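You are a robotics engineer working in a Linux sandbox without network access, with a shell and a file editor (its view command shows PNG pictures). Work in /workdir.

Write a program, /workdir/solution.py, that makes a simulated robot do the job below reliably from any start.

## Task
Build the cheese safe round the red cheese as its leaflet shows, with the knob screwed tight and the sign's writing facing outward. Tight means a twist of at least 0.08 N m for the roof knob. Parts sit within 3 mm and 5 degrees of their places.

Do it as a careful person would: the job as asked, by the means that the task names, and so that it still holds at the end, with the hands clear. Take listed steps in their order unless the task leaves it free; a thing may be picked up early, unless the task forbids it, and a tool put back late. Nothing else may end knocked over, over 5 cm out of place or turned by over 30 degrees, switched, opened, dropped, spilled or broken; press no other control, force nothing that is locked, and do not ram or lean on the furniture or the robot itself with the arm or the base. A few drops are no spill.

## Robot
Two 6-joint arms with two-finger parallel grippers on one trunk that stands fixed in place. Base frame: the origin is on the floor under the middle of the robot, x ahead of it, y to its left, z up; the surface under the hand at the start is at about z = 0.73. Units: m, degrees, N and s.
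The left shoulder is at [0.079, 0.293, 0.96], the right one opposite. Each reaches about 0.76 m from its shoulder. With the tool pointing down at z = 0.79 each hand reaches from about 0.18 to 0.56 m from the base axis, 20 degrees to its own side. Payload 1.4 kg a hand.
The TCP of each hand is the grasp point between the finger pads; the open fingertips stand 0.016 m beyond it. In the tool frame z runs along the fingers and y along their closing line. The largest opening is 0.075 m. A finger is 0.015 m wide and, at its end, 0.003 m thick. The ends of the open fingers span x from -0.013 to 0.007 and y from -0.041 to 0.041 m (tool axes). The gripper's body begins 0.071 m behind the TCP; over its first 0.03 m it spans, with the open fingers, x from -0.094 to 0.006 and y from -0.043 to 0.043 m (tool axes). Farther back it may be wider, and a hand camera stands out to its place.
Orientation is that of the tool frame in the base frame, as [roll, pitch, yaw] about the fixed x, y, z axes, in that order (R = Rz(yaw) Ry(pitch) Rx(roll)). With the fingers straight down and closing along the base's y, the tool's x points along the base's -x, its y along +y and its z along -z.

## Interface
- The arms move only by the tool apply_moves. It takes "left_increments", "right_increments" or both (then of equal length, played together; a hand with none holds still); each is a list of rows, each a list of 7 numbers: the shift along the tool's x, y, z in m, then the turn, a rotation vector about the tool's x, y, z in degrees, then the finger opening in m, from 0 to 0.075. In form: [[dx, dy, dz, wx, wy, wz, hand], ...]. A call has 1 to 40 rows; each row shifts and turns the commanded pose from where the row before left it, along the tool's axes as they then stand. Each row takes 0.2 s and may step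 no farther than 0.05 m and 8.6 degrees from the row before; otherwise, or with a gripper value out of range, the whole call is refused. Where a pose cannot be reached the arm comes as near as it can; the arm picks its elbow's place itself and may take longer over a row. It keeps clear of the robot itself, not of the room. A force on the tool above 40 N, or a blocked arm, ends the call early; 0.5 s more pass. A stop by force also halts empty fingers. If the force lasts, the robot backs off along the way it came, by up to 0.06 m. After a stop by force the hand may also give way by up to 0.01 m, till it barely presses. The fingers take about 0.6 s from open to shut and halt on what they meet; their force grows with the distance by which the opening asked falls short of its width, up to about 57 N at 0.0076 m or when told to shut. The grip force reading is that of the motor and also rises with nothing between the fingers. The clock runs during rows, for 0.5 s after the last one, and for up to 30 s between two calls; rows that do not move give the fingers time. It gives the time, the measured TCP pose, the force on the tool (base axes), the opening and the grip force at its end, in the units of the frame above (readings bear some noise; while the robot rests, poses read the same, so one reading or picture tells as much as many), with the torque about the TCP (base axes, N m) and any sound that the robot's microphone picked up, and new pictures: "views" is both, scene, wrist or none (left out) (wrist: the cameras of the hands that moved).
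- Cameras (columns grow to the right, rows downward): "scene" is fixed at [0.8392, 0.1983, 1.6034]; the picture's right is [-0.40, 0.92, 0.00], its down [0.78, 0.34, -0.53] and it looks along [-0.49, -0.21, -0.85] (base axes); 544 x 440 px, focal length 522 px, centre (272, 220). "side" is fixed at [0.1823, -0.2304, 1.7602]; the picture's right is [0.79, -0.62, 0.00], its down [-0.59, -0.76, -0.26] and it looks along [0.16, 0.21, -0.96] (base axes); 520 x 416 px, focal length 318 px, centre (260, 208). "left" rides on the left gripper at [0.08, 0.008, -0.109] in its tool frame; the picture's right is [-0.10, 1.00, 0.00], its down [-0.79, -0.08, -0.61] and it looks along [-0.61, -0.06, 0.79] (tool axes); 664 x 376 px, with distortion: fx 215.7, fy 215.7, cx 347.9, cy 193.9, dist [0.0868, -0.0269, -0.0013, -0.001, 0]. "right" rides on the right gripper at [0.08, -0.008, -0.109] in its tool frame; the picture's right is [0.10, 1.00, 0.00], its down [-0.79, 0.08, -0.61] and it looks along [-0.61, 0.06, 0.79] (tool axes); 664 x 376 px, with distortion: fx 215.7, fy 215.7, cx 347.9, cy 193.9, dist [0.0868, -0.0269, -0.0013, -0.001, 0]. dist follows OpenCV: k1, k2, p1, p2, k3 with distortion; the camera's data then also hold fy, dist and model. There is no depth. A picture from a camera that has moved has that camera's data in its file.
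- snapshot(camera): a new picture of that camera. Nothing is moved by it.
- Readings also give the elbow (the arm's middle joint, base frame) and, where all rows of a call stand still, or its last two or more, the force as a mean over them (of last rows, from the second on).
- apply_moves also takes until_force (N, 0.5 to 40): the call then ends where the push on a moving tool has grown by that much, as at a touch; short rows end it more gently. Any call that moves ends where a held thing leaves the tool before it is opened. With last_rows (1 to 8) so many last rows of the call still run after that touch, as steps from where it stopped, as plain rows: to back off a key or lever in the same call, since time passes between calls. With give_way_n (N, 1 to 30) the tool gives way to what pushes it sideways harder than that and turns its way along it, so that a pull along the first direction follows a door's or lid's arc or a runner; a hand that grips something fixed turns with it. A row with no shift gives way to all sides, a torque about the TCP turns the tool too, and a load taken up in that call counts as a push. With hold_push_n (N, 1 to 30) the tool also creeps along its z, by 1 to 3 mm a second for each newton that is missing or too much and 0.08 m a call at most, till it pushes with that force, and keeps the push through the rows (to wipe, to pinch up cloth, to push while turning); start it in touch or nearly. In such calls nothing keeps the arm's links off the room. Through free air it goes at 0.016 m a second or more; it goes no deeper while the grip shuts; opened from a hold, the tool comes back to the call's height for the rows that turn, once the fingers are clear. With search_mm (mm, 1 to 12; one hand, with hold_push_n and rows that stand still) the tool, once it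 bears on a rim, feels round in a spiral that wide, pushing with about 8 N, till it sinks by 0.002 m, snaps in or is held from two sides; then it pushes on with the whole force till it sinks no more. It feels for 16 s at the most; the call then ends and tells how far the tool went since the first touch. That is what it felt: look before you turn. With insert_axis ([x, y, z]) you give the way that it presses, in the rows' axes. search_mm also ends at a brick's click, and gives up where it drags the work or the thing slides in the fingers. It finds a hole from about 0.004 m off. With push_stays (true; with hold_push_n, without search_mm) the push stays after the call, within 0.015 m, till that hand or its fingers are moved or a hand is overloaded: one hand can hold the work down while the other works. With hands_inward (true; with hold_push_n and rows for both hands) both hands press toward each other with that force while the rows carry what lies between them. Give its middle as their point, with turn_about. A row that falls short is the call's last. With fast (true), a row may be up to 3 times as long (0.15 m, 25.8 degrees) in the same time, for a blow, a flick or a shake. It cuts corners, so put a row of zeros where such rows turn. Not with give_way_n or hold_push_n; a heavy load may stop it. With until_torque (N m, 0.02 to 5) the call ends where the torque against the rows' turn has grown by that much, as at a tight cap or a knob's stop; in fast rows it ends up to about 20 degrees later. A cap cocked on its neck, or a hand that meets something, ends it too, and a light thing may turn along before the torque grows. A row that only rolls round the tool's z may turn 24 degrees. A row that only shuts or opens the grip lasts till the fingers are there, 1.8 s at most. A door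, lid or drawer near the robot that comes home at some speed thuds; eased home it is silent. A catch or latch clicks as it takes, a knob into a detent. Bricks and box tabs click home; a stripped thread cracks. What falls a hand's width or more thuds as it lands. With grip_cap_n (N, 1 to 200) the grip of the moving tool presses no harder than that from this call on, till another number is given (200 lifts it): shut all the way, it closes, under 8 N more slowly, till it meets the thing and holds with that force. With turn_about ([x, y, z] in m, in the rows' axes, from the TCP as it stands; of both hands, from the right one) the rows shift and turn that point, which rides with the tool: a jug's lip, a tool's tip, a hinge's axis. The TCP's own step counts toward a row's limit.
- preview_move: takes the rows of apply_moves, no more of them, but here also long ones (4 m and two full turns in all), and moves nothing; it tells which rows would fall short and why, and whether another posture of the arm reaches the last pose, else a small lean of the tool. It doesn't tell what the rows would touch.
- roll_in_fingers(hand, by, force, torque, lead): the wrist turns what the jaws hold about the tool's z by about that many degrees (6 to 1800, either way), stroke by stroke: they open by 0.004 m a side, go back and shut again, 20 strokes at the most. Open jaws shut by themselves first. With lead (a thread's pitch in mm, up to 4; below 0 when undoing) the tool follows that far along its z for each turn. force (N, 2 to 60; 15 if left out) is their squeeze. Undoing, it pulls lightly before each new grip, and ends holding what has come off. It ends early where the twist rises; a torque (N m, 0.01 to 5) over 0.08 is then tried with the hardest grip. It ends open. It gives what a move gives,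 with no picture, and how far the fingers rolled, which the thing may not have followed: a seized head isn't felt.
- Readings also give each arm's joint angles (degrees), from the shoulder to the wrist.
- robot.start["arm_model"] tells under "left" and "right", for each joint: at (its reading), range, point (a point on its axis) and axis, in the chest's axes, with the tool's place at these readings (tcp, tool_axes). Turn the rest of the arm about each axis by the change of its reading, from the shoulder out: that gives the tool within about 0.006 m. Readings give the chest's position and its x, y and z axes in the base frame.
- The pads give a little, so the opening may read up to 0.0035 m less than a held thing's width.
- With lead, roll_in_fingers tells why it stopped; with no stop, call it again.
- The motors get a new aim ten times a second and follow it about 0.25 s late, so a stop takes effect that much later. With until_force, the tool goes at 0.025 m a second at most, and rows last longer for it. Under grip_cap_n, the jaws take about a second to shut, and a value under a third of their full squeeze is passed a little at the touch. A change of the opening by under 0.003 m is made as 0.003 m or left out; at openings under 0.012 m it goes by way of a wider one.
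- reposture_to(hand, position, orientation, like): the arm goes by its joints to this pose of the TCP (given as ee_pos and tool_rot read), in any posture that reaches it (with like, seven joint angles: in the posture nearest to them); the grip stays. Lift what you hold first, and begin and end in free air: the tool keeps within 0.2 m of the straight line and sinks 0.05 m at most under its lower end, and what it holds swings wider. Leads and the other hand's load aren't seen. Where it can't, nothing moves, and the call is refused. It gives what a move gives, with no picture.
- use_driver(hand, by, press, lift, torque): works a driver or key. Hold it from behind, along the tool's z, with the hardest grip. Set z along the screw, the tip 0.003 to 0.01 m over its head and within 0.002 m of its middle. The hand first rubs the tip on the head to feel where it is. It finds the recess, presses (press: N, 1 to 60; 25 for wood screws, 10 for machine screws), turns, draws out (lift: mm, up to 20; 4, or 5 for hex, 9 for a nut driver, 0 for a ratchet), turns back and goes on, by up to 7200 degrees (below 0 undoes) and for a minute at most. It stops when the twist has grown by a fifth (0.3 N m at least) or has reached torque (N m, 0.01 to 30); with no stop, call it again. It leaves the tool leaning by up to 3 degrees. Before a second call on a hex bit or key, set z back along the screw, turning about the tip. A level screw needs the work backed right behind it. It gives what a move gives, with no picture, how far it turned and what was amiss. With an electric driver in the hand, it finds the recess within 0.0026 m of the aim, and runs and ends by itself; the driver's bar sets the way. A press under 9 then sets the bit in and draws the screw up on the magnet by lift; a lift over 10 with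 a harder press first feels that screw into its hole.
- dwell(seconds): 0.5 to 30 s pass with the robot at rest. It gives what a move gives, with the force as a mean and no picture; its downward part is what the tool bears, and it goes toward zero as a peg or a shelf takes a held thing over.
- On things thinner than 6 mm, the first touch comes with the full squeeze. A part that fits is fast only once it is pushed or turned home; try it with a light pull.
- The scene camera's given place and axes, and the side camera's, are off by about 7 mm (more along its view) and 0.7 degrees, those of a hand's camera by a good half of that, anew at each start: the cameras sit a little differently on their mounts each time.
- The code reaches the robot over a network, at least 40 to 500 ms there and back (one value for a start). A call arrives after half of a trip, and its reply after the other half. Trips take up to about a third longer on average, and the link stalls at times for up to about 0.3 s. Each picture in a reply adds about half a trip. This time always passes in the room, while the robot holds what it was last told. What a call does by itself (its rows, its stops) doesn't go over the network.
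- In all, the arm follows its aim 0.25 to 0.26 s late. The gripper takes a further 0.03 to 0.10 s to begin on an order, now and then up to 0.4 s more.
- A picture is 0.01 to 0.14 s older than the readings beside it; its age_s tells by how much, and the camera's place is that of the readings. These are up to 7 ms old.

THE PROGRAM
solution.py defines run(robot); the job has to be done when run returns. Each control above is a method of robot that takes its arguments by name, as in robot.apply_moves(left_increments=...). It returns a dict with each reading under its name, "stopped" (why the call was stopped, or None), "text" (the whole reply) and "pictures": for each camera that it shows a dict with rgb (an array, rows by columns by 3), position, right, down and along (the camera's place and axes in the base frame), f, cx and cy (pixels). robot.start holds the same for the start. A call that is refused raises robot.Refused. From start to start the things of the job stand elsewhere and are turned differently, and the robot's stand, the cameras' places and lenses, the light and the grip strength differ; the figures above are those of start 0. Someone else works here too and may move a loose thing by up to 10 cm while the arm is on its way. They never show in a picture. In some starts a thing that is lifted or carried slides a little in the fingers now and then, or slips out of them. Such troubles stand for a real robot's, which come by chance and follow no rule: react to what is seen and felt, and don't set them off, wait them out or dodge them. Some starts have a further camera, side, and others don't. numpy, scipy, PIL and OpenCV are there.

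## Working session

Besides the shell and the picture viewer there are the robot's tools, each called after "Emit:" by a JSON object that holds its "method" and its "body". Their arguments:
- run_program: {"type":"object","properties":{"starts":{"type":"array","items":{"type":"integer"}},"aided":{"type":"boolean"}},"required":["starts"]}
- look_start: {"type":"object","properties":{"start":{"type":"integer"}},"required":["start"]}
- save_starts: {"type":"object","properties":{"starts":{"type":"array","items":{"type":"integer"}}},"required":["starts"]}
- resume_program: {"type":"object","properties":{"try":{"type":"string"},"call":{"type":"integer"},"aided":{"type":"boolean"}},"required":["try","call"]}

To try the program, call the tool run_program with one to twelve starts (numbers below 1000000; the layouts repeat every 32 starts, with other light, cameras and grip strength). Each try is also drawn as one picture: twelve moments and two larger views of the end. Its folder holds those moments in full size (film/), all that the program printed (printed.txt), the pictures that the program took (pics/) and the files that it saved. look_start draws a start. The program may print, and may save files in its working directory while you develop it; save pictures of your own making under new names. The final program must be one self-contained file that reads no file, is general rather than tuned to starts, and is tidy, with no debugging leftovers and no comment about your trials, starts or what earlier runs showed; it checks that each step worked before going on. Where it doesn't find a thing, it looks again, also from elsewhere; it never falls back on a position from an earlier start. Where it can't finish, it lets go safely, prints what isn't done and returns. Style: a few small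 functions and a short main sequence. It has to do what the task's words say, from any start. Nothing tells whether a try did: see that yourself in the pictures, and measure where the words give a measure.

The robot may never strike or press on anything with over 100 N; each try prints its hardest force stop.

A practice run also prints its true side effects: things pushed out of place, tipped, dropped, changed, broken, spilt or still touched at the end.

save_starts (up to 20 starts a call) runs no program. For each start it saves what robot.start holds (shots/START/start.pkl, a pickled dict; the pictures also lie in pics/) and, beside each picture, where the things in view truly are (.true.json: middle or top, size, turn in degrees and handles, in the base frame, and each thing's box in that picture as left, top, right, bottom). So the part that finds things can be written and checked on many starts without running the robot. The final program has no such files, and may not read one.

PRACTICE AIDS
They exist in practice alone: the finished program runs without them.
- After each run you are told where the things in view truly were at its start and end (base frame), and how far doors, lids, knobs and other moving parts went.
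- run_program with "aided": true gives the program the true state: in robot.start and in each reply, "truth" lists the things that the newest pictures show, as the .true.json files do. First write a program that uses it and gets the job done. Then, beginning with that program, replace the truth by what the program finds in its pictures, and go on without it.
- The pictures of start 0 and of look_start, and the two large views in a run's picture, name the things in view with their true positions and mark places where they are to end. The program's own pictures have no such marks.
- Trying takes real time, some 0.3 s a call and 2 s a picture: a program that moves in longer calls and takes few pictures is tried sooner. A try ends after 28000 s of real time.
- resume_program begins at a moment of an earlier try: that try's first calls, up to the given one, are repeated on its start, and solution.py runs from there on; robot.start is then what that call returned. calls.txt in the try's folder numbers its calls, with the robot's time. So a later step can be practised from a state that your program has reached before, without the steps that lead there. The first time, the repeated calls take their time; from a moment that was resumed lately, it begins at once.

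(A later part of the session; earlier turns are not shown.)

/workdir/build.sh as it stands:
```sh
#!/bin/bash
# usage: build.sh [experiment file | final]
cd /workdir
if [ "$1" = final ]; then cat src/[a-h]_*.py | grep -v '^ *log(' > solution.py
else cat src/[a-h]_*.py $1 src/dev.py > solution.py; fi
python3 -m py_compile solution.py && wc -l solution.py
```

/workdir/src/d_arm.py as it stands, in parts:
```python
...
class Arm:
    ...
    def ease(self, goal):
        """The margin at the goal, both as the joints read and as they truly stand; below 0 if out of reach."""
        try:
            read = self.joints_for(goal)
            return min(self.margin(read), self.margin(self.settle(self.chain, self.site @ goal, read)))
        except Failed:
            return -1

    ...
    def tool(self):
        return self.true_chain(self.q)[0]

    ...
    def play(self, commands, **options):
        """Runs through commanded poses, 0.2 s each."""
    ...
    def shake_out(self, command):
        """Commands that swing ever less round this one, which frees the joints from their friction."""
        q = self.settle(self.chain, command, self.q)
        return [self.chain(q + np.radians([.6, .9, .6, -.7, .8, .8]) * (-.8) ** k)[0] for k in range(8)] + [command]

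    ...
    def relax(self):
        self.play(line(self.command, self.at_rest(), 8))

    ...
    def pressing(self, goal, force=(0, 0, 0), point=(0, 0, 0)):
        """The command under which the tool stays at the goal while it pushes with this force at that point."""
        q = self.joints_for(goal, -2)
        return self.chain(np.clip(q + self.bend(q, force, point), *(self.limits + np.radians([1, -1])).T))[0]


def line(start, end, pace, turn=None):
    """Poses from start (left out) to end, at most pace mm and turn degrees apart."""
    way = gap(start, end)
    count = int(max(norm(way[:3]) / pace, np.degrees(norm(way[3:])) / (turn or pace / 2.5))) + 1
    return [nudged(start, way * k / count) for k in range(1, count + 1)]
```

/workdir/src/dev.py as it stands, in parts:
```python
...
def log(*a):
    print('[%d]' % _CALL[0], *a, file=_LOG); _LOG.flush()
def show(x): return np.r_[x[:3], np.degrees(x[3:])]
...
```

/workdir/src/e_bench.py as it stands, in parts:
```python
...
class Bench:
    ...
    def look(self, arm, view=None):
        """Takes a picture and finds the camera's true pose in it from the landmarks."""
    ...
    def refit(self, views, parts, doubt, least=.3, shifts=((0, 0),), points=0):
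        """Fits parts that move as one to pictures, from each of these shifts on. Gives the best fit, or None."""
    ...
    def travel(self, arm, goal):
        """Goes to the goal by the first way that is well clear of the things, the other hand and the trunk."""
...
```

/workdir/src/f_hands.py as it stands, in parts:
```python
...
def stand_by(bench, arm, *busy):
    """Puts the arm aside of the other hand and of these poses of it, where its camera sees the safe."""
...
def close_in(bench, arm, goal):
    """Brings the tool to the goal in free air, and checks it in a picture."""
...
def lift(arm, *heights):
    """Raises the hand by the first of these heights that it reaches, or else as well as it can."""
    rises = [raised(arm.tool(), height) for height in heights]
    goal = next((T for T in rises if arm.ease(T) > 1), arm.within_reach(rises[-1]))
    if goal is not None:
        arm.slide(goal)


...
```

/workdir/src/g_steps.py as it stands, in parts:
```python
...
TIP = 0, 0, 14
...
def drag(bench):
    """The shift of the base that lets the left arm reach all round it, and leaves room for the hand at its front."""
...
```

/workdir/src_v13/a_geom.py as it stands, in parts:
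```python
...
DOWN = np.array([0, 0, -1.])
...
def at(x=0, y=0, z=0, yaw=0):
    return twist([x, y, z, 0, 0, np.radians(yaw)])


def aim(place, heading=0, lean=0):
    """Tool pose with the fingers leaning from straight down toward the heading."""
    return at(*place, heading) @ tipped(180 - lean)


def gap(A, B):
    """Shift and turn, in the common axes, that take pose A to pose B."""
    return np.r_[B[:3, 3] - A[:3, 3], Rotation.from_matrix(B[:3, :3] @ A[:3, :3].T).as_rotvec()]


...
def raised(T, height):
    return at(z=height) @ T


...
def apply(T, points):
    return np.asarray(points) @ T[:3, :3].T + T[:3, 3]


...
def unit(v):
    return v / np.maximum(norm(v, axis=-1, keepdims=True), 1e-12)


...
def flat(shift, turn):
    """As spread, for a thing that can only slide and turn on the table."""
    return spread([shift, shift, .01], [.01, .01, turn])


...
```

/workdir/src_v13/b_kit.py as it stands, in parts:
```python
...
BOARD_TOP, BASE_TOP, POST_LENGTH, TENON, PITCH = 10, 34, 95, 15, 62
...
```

```bash
cd /workdir && export OMP_NUM_THREADS=1 && cat > x5.py <<'E'

OPT = dict(resume='/workdir/runs/048_start1078/ck_drawing_the_base_near.pkl', last='cheese')
def scan(bench):
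    arm, base = bench.left, bench.base
    stand_by(bench, bench.right); arm.opening = 0; way = unit(drag(bench))
    for heading, lean in ((-45, 5), (0, 5), (-90, 5), (0, 20)):
        hook = base.pose @ aim((-PITCH, PITCH, BASE_TOP - 6), heading, lean) @ at(z=-16)
        log('scan', heading, lean, arm.ease(hook))
        bench.travel(arm, raised(hook, 22)); close_in(bench, arm, raised(hook, 18))
        for x in (-4, -2, 0, 2, 4):
            for y in (-4, -2, 0, 2, 4):
                place = at(x, y) @ hook
                above = arm.pressing(raised(place, 12))
                arm.play(line(arm.command, above, 8) + arm.shake_out(above) + line(above, arm.pressing(place, DOWN, apply(place, TIP)), 4))
                a = gap(hook, arm.tool())[:3]
                arm.play(line(arm.command, arm.pressing(place, 2 * DOWN + way, apply(place, TIP)), 4))
                log('point', x, y, a, gap(hook, arm.tool())[:3])
        arm.relax(); lift(arm, 30); bench.look(arm); bench.refit([bench.look(arm)], bench.safe, flat(2, 1)); log('base', show(gap(at(), bench.base.pose)))
OPT['steps'] = [('scan', scan)]
E
./build.sh x5.py
```

```text
1664 solution.py
```

Emit:
{"method": "resume_program", "body": {"try": "runs/048_start1078", "call": 45, "aided": true}}

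```text
start 1078: the program ran to its end; ended at 662 s after 238 calls; force stops 0; side effects: none; picture: runs/050_start1078/film.png
truly, at the start (base frame, m): corner post middle [0.555, 0.235, 0.802], turned -90.0 degrees; corner post middle [0.555, 0.177, 0.802], turned 0.0 degrees; corner post middle [0.555, 0.119, 0.802], turned -90.0 degrees; corner post middle [0.555, 0.061, 0.802], turned -180.0 degrees; fly screen middle [0.315, 0.18, 0.79], turned -90.0 degrees; fly screen middle [0.361, 0.18, 0.79], turned -90.0 degrees; fly screen middle [0.407, 0.18, 0.79], turned -90.0 degrees; fly screen middle [0.453, 0.18, 0.79], turned -90.0 degrees; cheese dish middle [0.326, -0.245, 0.75], turned 87.0 degrees; waxed cheese truckle middle [0.382, -0.422, 0.751], turned -32.0 degrees; cheese safe roof middle [0.515, -0.29, 0.763], turned -90.0 degrees; slate sign middle [0.31, 0.045, 0.765], turned -90.0 degrees; roof knob middle [0.279, -0.019, 0.755], turned 20.0 degrees; cheese safe base middle [0.475, -0.072, 0.754], turned -90.0 degrees; green work board middle [0.44, -0.06, 0.745], turned -90.0 degrees
truly, at the end (base frame, m): corner post middle [0.555, 0.235, 0.802], turned -90.0 degrees; corner post middle [0.555, 0.177, 0.802], turned 0.0 degrees; corner post middle [0.555, 0.119, 0.802], turned -90.0 degrees; corner post middle [0.555, 0.061, 0.802], turned -180.0 degrees; fly screen middle [0.315, 0.18, 0.79], turned -90.0 degrees; fly screen middle [0.361, 0.18, 0.79], turned -90.0 degrees; fly screen middle [0.407, 0.18, 0.79], turned -90.0 degrees; fly screen middle [0.453, 0.18, 0.79], turned -90.0 degrees; cheese dish middle [0.486, -0.07, 0.774], turned 78.0 degrees; waxed cheese truckle middle [0.382, -0.422, 0.751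], turned -32.0 degrees; cheese safe roof middle [0.515, -0.29, 0.763], turned -90.0 degrees; slate sign middle [0.31, 0.045, 0.765], turned -90.0 degrees; roof knob middle [0.279, -0.019, 0.755], turned 20.0 degrees; green work board middle [0.44, -0.06, 0.745], turned -90.0 degrees; cheese safe base middle [0.475, -0.071, 0.754], turned -90.0 degrees; cheese safe leaflet middle [0.76, -0.06, 0.863], turned -94.0 degrees
```

```bash
cd /workdir && grep -E "scan|point|\] base|trouble" runs/050_start1078/dev.log | sed 's/^\[[0-9]*\] //; s/  */ /g; s/\[ /[/g' | sed -E 's/(\.[0-9])[0-9]/\1/g' | awk '/^point/{printf "%s%s", $0, (++n%3?" | ":"\n"); next}{n=0; print "\n"$0}' | sed 's/point //g'
```

```text
===== scan call 45 real 0

scan -45 5 31.16936417340074
-4 -4 [-3.7 -6.0 5.7] [-3.4 -5.3 5.9 ] | -4 -2 [-5.0 -1.8 6.0] [-5.4 -1.5 5.6] | -4 0 [-3.4 0.2 5.8] [-3.5 0.1 5.7]
-4 2 [-4.8 2.8 5.7] [-5.3 3.3 5.3] | -4 4 [-2.9 3.9 5.8] [-3.5 3.6 5.3] | -2 -4 [-1.2 -5.4 5.0] [-1.6 -5.0 4.8]
-2 -2 [-1.5 -1.6 4.5 ] [-1.8 -2. 4.8] | -2 0 [-2.0 -0.2 1.2] [-2.1 0.5 0.6] | -2 2 [-1.8 0.3 0.3] [-2.2 1.3 -0.6]
-2 4 [-1.2 4.3 5.5] [-1.5 4.4 5.5] | 0 -4 [1.2 -4.5 5.0] [0.1 -4.2 4.5] | 0 -2 [-1.3 -1.1 0.8 ] [-1.9 -0.0 -0.5]
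0 0 [0.8 1.0 4.3] [-0.5 -0.1 4.3] | 0 2 [0.6 2.4 5.9] [0.1 2.5 5.7] | 0 4 [-0.3 3.4 6.0] [-0.4 3.5 5.7]
2 -4 [2.9 -4.4 4.8] [2.2 -3.8 4.4 ] | 2 -2 [2.8 -2.8 5.0] [2.3 -2.7 5.0] | 2 0 [1.1 0.7 4.7 ] [0.2 0.5 4.5]
2 2 [1.9 0.7 4.6] [1.6 0.5 4.4 ] | 2 4 [3.7 2.3 6.2] [2.9 2.3 5.6] | 4 -4 [4.9 -4.1 5.4] [3.9 -3.8 4.5]
4 -2 [3.8 -2.4 4.9] [2.5 -2.9 4.9] | 4 0 [4.5 -2.3 5.3] [4.9 -1.0 5.2] | 4 2 [4.3 1.3 6.0] [4.1 2.5 5.4]
4 4 [4.5 3.4 5.9] [4.0 4.1 5.2] | 
base [0.1 -0.1 -0. -0. 0. -0.1]

scan 0 5 31.52092884147247
-4 -4 [-3.0 -3.9 5.9 ] [-2.6 -2.8 5.5] | -4 -2 [-3.4 -3.1 5.6] [-3.0 -2.7 5.8] | -4 0 [-4.7 -1.0 5.5] [-4.8 -0.3 5.2]
-4 2 [-3.0 1.3 6.0] [-3.9 1.4 5.6] | -4 4 [-4.3 3.3 6. ] [-5.2 3.4 5.3] | -2 -4 [-1.4 -3.4 6.2] [-2.9 -4.4 5.6]
-2 -2 [-1.5 -2.5 1.4] [-1.1 -2.1 1.4] | -2 0 [-1.4 -0.5 5.8] [-2.1 -0.2 5.6 ] | -2 2 [-1.3 0.7 1.8] [-2.6 1.4 1.4 ]
-2 4 [-0.8 3.1 4.6] [-1.1 3.6 4.2] | 0 -4 [1.1 -4.0 4.4] [0.5 -3.1 4.2] | 0 -2 [-1.1 -2.9 4.4] [-1.5 -2.5 4.0]
0 0 [0.2 -0.9 4.6] [-0.4 -1.1 4.7 ] | 0 2 [1.2 2.5 4.6] [0.0 1.9 4.6] | 0 4 [1.2 2.8 4.6] [1.0 3.8 4.2]
2 -4 [2.0 -4.4 4.7] [1.8 -3.9 4.0] | 2 -2 [2.2 -2.7 4.8] [2.3 -1.1 4.4] | 2 0 [1.4 -0.5 4.7] [0.6 -0.5 4.3]
2 2 [2.7 1.7 4.7] [2.4 2.0 4.5] | 2 4 [2.5 3.3 5.0] [1.9 3.8 4.8] | 4 -4 [4.2 -4.4 5.0] [4.1 -5.1 4.9]
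4 -2 [5.4 -3.3 4.9] [4.8 -2.7 4.3] | 4 0 [4.5 -0.3 5.2] [3.5 -0.1 4.4] | 4 2 [4.9 0.6 5.0] [4.1 1.2 4.8]
4 4 [4.3 2.8 4.8] [4.5 3.8 4.9] | 
base [0.2 -0.0 -0. -0. 0. -0.1]

scan -90 5 31.6418865614463
-4 -4 [-3.4 -4.2 5.2] [-5.5 -5.8 4.9] | -4 -2 [-4.2 -2.1 5. ] [-4.2 -0.8 4.6 ] | -4 0 [-4.8 0.8 2.1 ] [-5.1 1.5 2.1]
-4 2 [-3.0 0.9 2.0] [-4.2 1.0 1.6 ] | -4 4 [-3.8 3.3 5.9 ] [-4.0 4.2 5.7] | -2 -4 [-0.8 -4.6 5.1] [-1.8 -4.2 4.9]
-2 -2 [-2.0 -2.1 5.1] [-2.5 -1.2 4.4] | -2 0 [-2.5 -1.4 4.9] [-2.1 -0.0 4.7] | -2 2 [-1.9 1.8 6.0] [-2.1 2.4 5.5]
-2 4 [-1.8 3.9 5.7] [-1.4 4.2 5.6] | 0 -4 [0.4 -5.1 5.1] [0.3 -4.7 5.0] | 0 -2 [1.0 -2.5 4.9] [0.3 -2.9 4.5]
0 0 [1.4 -1.4 4.8] [0.4 -1.0 4.3] | 0 2 [0.7 0.7 2.8] [-1.5 0.6 1.6 ] | 0 4 [0.6 3.4 6.1] [-0.1 4.2 5.5]
2 -4 [2.0 -3.4 4.5] [1.6 -3.1 4.6] | 2 -2 [2.6 -3.2 4.7] [1.7 -3.3 4.5] | 2 0 [2.5 -0.1 4.6] [2.2 -0.5 4.6]
2 2 [2.8 -0.4 4.7] [2.3 0.1 4.5] | 2 4 [2.3 4.0 5.6] [1.2 2.8 5.5] | 4 -4 [5.1 -4.4 5.8] [5.4 -2.9 5.8]
4 -2 [3.5 -4.3 5.1] [4.0 -2.9 4.8] | 4 0 [4.4 -0.6 4.7] [3.5 -0.1 4.5] | 4 2 [4.3 1.3 3.2] [3.1 1.9 1.5]
4 4 [5.6 3.1 5.6] [5.8 4.0 5.4] | 
base [0.1 0.2 -0. -0. 0. -0.3 ]

scan 0 20 54.66296949324345
-4 -4 [-4.2 -5.2 7.1] [-3.9 -4.8 7.0] | -4 -2 [-3.9 -2. 7.3] [-5.3 -3.0 6.8] | -4 0 [-3.6 -1.7 7.2] [-4.1 -2.0 7.3]
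-4 2 [-3.1 1.0 7.4] [-3.6 1.5 6.7] | -4 4 [-3.5 3.6 7.5] [-4.3 3.9 6.6] | -2 -4 [-2.6 -3.7 7.5] [-3.3 -4.4 6.9]
-2 -2 [-2.8 -1.2 7.5] [-3.1 -1.1 7.0] | -2 0 [-2.8 -1.2 7.0] [-2.7 -0.7 7. ] | -2 2 [-2.1 2.3 7.4] [-3.2 1.0 7.4]
-2 4 [-2.2 4.3 7.1] [-2.9 4.0 7.2] | 0 -4 [-0.1 -4.0 3.3 ] [0.3 -1.7 3.0] | 0 -2 [-0.1 -2.2 2.9] [-0.5 -1.9 2.7]
0 0 [0.0 -0.2 3.3] [-0.2 0.2 1.9] | 0 2 [-0.4 2.0 3.1] [-0.4 2.6 2.3] | 0 4 [0.0 3.7 3.3] [-0.3 4.7 2.5]
2 -4 [1.5 -3.9 3.6] [1.0 -3.2 3.3] | 2 -2 [1.7 -2.6 3.7] [-0.2 -0.6 3.0] | 2 0 [2.0 0.0 3.9 ] [1.5 0.0 2.8 ]
2 2 [0.9 0.8 3.7] [1.3 2.2 2.8] | 2 4 [1.0 5. 3.5 ] [-0.1 4.6 3.0] | 4 -4 [4.0 -3.6 4.4] [3.6 -3.3 4.1]
4 -2 [3.7 -0.9 4.0] [2.4 -1.8 3.8] | 4 0 [4.0 -1.3 4.2] [2.9 -0.9 3.7] | 4 2 [4.3 2.9 4.4] [3.3 2.2 4.2]
4 4 [4.1 4.9 4.3] [2.6 3.6 3.9 ] | 
base [0.1 0.3 0. -0. 0. -0.1]
```

```bash
cd /workdir && cat build.sh && cat src/g_steps.py
```

```text
#!/bin/bash
# usage: build.sh [experiment file | final]
cd /workdir
if [ "$1" = final ]; then cat src/[a-h]_*.py | grep -v '^ *log(' > solution.py
else cat src/[a-h]_*.py $1 src/dev.py > solution.py; fi
python3 -m py_compile solution.py && wc -l solution.py


# ---------------------------------------------------------------- the steps

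STIFF = .18  # N m; well over the thread's own drag and the twist that counts as tight
STROKES = 30
TIP = 0, 0, 14


def survey(bench):
    """Finds the board with both cameras, then the loose parts."""
    for arm in bench.arms:
        for x, y, z in ((-140, 170, 230), (-170, 120, 280), (-90, 200, 260), (-180, 220, 200)):
            arm.move(aim((x, 30 + y * arm.sign, z), -15 * arm.sign, 15))
            if bench.find_board(arm):
                break
        else:
            raise Failed('the board is not found')
    for part in (bench.cheese, bench.dish, bench.knob):
        locate(bench, part)


def fit_dish(bench):
    grips = [at(yaw=yaw) @ aim((0, 36 * side, 11), 0, lean) @ at(z=-16)
             for lean, side, yaw in product(range(5, 41, 10), (-1, 1), ROUND)]
    install(bench, bench.dish, bench.arms[::-1], grips, 4, [at(z=BASE_TOP, yaw=yaw) for yaw in ROUND], 5)


def fit_cheese(bench):
    """Aims between the middles of the ring and of the dish, which has some play in it; at first most closely."""
    bench.cheese.slack = 1.5 + .12 * len(bench.cheese.tried)
    x, y = apply(inv(bench.base.pose), bench.dish.pose[:3, 3])[:2].clip(-2, 2) / 2
    grips = [aim((0, 0, 32), heading, lean) @ at(z=-6) for lean in range(10, 41, 10) for heading in ROUND]
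    install(bench, bench.cheese, bench.arms[::-1], grips, 55, [at(x, y, BASE_TOP + 4, yaw) for yaw in ROUND])


def drag(bench):
    """The shift of the base that lets the left arm reach all round it, and leaves room for the hand at its front."""
    arm, way = bench.left, unit(np.array([-.64, .77, 0]))
    origin = arm.board_place() - arm.pivots[0]
    far = origin + apply(bench.base.pose, [PITCH, -PITCH, 0])
    most = max((90 if origin[0] > 450 else 45) - bench.base.pose[:3, 3] @ way, 0)
    enough = (s for s in np.arange(0, most, 5) if norm((far + s * way)[:2]) < 550 or far[0] + s * way[0] < 450)
    return next(enough, most) * way


def knob_grips():
    return [aim((0, 0, 21.5), heading, lean) @ at(z=-9) for lean in range(-40, 61, 10) for heading in ROUND]


def park_knob(bench):
    """Stands the knob upright where both arms reach it."""
    knob = bench.knob
    seats = [at(x, y, BOARD_TOP, yaw) for x in (-130, -170) for y in (-120, -160) for yaw in ROUND]
    install(bench, knob, bench.nearest(knob), knob_grips(), 31, seats, host=bench.board)


def make_room(bench):
    x, y = apply(inv(at(*drag(bench)) @ bench.base.pose), bench.knob.pose[:3, 3])[:2]
    if tilt(bench.knob.pose) > 20 or max(-x - 20, abs(y)) < 125:
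        park_knob(bench)


def hook_in(arm, hook, way):
    """Sinks the fingertip into a socket, trying round it while it lands on the rim. Gives the push that this took."""
    for place in (at(*offset) @ hook for offset in SPIRAL[::2]):
        above = arm.pressing(raised(place, 14))
        arm.play(line(arm.command, above, 8) + arm.shake_out(above))
        for push in (1, 2, 3, 4):
            arm.play(line(arm.command, arm.pressing(place, push * DOWN + (push - 1) * way, apply(place, TIP)), 4))
            short = gap(hook, arm.tool())[2]
            log('hooked', push, gap(hook, arm.tool())[:3])
            if short < 2:
                return push
            if short > 4.5 and push > 1:
                break
    raise Failed('the fingertip does not go into the socket')


def pull(arm, hook, shift):
    """Hooks the fingertip into a socket, pulls and lets go. Gives how far the socket came along."""
    way = unit(shift)
    force = 8 * way + max(hook_in(arm, hook, way), 1.5) * DOWN
    pulls = [arm.pressing(T, force, apply(T, TIP)) for T in [hook] + line(hook, at(*shift) @ hook, 5)]
    arm.play(line(arm.command, pulls[0], 4) + pulls[1:])
    moved = at(*(apply(arm.tool(), TIP) - apply(hook, TIP) - 4 * way)[:2])
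    log('moved', moved[:2, 3])
    arm.play(line(arm.command, arm.pressing(moved @ hook), 8))
    arm.slide(raised(arm.aimed(), 30))
    return moved


def draw_base(bench):
    """Draws the base toward the left arm by a fingertip in a socket."""
    arm, base, shift = bench.left, bench.base, drag(bench)
    log('drag', shift)
    if norm(shift) < 15:
        return
    stand_by(bench, bench.right)
    arm.opening = 0
    hooks = [aim((-PITCH, PITCH, BASE_TOP - 6), heading, lean) @ at(z=-16)
             for lean, heading in product(range(5, 40, 5), (-45, -20))]
    hook = base.pose @ best_grip(bench, [arm], base, hooks, [at(*shift) @ base.pose], 0, 25)[1]
    bench.travel(arm, raised(hook, 22))
    close_in(bench, arm, raised(hook, 18))
    moved = pull(arm, hook, shift)
    for part in bench.safe:
        part.pose = moved @ part.pose
    bench.travel(arm, arm.within_reach(base.pose @ aim((0, 30, 150), -30, 15), 8))
    find_safe(bench)
    bench.refit([bench.look(arm)], [bench.dish], flat(1.5, .1))
    log('dish at', (inv(base.pose) @ bench.dish.pose)[:2, 3], off(bench.dish))
    if norm(drag(bench)) > 25:
        raise Failed('the base did not come along')


def fit_post(bench, k):
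    a, b = CORNERS[k]
    seat = at(PITCH * a, PITCH * b, BASE_TOP, np.degrees(np.arctan2(b, a)) + 135)
    grips = [aim((0, 0, z), heading, lean) for z, lean, heading in product((74, 82), range(10, 76, 5), ROUND[::3])]
    install(bench, bench.posts[k], bench.arms, grips, 23, [seat], TENON)


def fit_screen(bench, k):
    seats = [at(yaw=(0, -90, 90, 180)[k]) @ at(PITCH, 0, BASE_TOP, yaw) for yaw in (0, 180)]
    grips = [aim((0, -side * shift, 88), 90 * side, lean)
             for shift, lean, side in product((0, 18, -18), range(10, 71, 5), (-1, 1))]
    install(bench, bench.screens[k], bench.arms, grips, 6, seats, POST_LENGTH)


def fit_roof(bench):
    grips = [aim((0, 0, 20.5), heading, lean) @ at(z=-11) for lean in range(5, 51, 5) for heading in (20, 40, 0)]
    install(bench, bench.roof, bench.arms[::-1], grips, 3.5, [at(z=POST_TOP)], 6.5)


def fit_knob(bench):
    seats = [at(z=POST_TOP + 18, yaw=yaw) for yaw in ROUND]
    try:
        install(bench, bench.knob, bench.nearest(bench.knob), knob_grips(), 31, seats, 7, margin=6)
    except Awkward:
        park_knob(bench)
        install(bench, bench.knob, bench.nearest(bench.knob), knob_grips(), 31, seats, 7)


def sweep(bench, hub):
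    """The arm, the lean and the widest run of headings, clockwise, at which a hand reaches this place."""
    best = None, 0, []
    for lean in range(15, 46, 5):
        for arm in bench.arms:
            run = [h for h in range(126, -127, -7) if arm.ease(aim(hub, h, lean)) > 8]
            run = max(np.split(run, np.flatnonzero(np.diff(run) < -7) + 1), key=len)
            if len(run) > len(best[2]) + 1:
                best = arm, lean, run
    return best


def swing(arm, hub, heading, lean):
    """Swings the open hand round the knob to this heading."""
    now = heading_of(arm.tool())
    headings = np.linspace(now, heading, int(abs(heading - now) / 7.5) + 2)[1:]
    arm.play([arm.pressing(aim(hub, h, lean)) for h in headings])


def stroke(bench, arm, hub, run, lean, look):
    """Grips the knob and turns it through this run of headings. Tells whether a rising twist ended the turn."""
    start = aim(hub, run[0], lean)
    swing(arm, hub, run[0], lean)
    arm.steady()
    if look:
        bench.look(arm)
    if norm(gap(arm.tool(), start)[:3]) > 2:
        arm.correct(start)
    arm.fingers(0, grip_cap_n=25)
    if abs(arm.width - 31) > 3:
        raise Failed('the fingers missed the knob')
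    for headings in np.array_split(run, len(run) // 6 or 1):
        arm.play([arm.pressing(aim(hub, h, lean), 2 * DOWN, hub) for h in headings])
        stiff = arm.reply[arm.side + '_moment'][2] > STIFF
        log('twist', arm.reply[arm.side + '_moment'][2], arm.width)
        if stiff:
            break
    arm.play(line(arm.command, arm.pressing(aim(hub, heading_of(arm.tool()), lean)), 8))
    arm.fingers(52)
    return stiff


def knob_height(bench, arm):
    """How far the knob's foot is above the roof's underside, by the cameras of both hands."""
    arm.steady()
    for view in (bench.look(arm), bench.look(bench.other(arm))):
        bench.refit([view], bench.safe, flat(1, 1))
        bench.refit([view], [bench.knob], spread([.1, .1, 1.5], .1))
    log('stroke knob', (inv(bench.roof.pose) @ bench.knob.pose)[:3, 3], off(bench.knob), show(gap(at(), bench.base.pose)))
    return (inv(bench.roof.pose) @ bench.knob.pose)[2, 3]


def screw_knob(bench):
    """Turns the knob, stroke by stroke, till it is down on the roof and the twist has risen twice running."""
    height, tight = knob_height(bench, bench.left), False
    hub = apply(bench.roof.pose, [0, 0, 23 + height])
    arm, lean, run = sweep(bench, hub)
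    log('grip sweep', arm.side, lean, run[0], run[-1])
    bench.knob.landmark, arm.opening = False, 52
    stand_by(bench, bench.other(arm))
    over = aim(hub, run[len(run) // 2], lean)
    bench.travel(arm, arm.within_reach(raised(over, 35)))
    close_in(bench, arm, over)
    for k in range(STROKES):
        stiff = stroke(bench, arm, hub, run, lean, k % 4 == 0)
        if stiff or k % 4 == 3:
            height = knob_height(bench, arm)
            hub = apply(bench.roof.pose, [0, 0, 23 + height])
        tight = stiff and height < 14 and stroke(bench, arm, hub, run[:5], lean, False)
        if tight:
            break
    swing(arm, hub, run[len(run) // 2], lean)
    let_go(arm)
    if not tight:
        raise Failed('the knob does not come tight')


def fit_sign(bench):
    """Holds the sign by its edges, so that its writing keeps facing the robot; if need be by way of a free rack."""
    sign, seats = bench.sign, [at(-89, 0, 18)]
    edges = [aim((0, 0, 37), 0, lean) @ at(z=-8) for lean in range(45, 66, 5)]
    try:
        install(bench, sign, bench.arms, edges, 51, seats, 16, margin=6)
    except Awkward:
        faces = [aim((0, 0, 38), heading, lean) for lean in range(20, 71, 5) for heading in (-90, 90)]
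        install(bench, sign, bench.arms, faces, 4, [at(-32, 252, 13)], 17, bench.board)
        sign.sunk = 17
        install(bench, sign, bench.arms, edges, 51, seats, 16)


def read_sign(bench):
    """Makes sure that pale writing shows on the sign's outward face."""
    spots = apply(bench.sign.pose, np.mgrid[-3:-2, -20:21, 19:41].reshape(3, -1).T)
    for view in views(bench, bench.sign.pose):
        eye, pixels = view.camera[:3, 3], view.pixels(spots)
        seen = view.shows(pixels) & (cast(bench.all_but(), eye, unit(spots - eye))[0] > norm(spots - eye, axis=1))
        light = sample(view.rgb, pixels[None])[0, seen].sum(1)
        log('read', seen.mean(), seen.any() and np.percentile(light, 92) / np.percentile(light, 30))
        if seen.mean() > .6 and np.percentile(light, 92) > 2 * np.percentile(light, 30):
            return
    raise Failed("the sign's writing is not seen")


def clear_hands(bench):
    for arm in bench.arms:
        with suppress(Failed):
            arm.opening = 75
            bench.travel(arm, arm.within_reach(aim((-140, 30 + 230 * arm.sign, 240), -15 * arm.sign, 15)))
```

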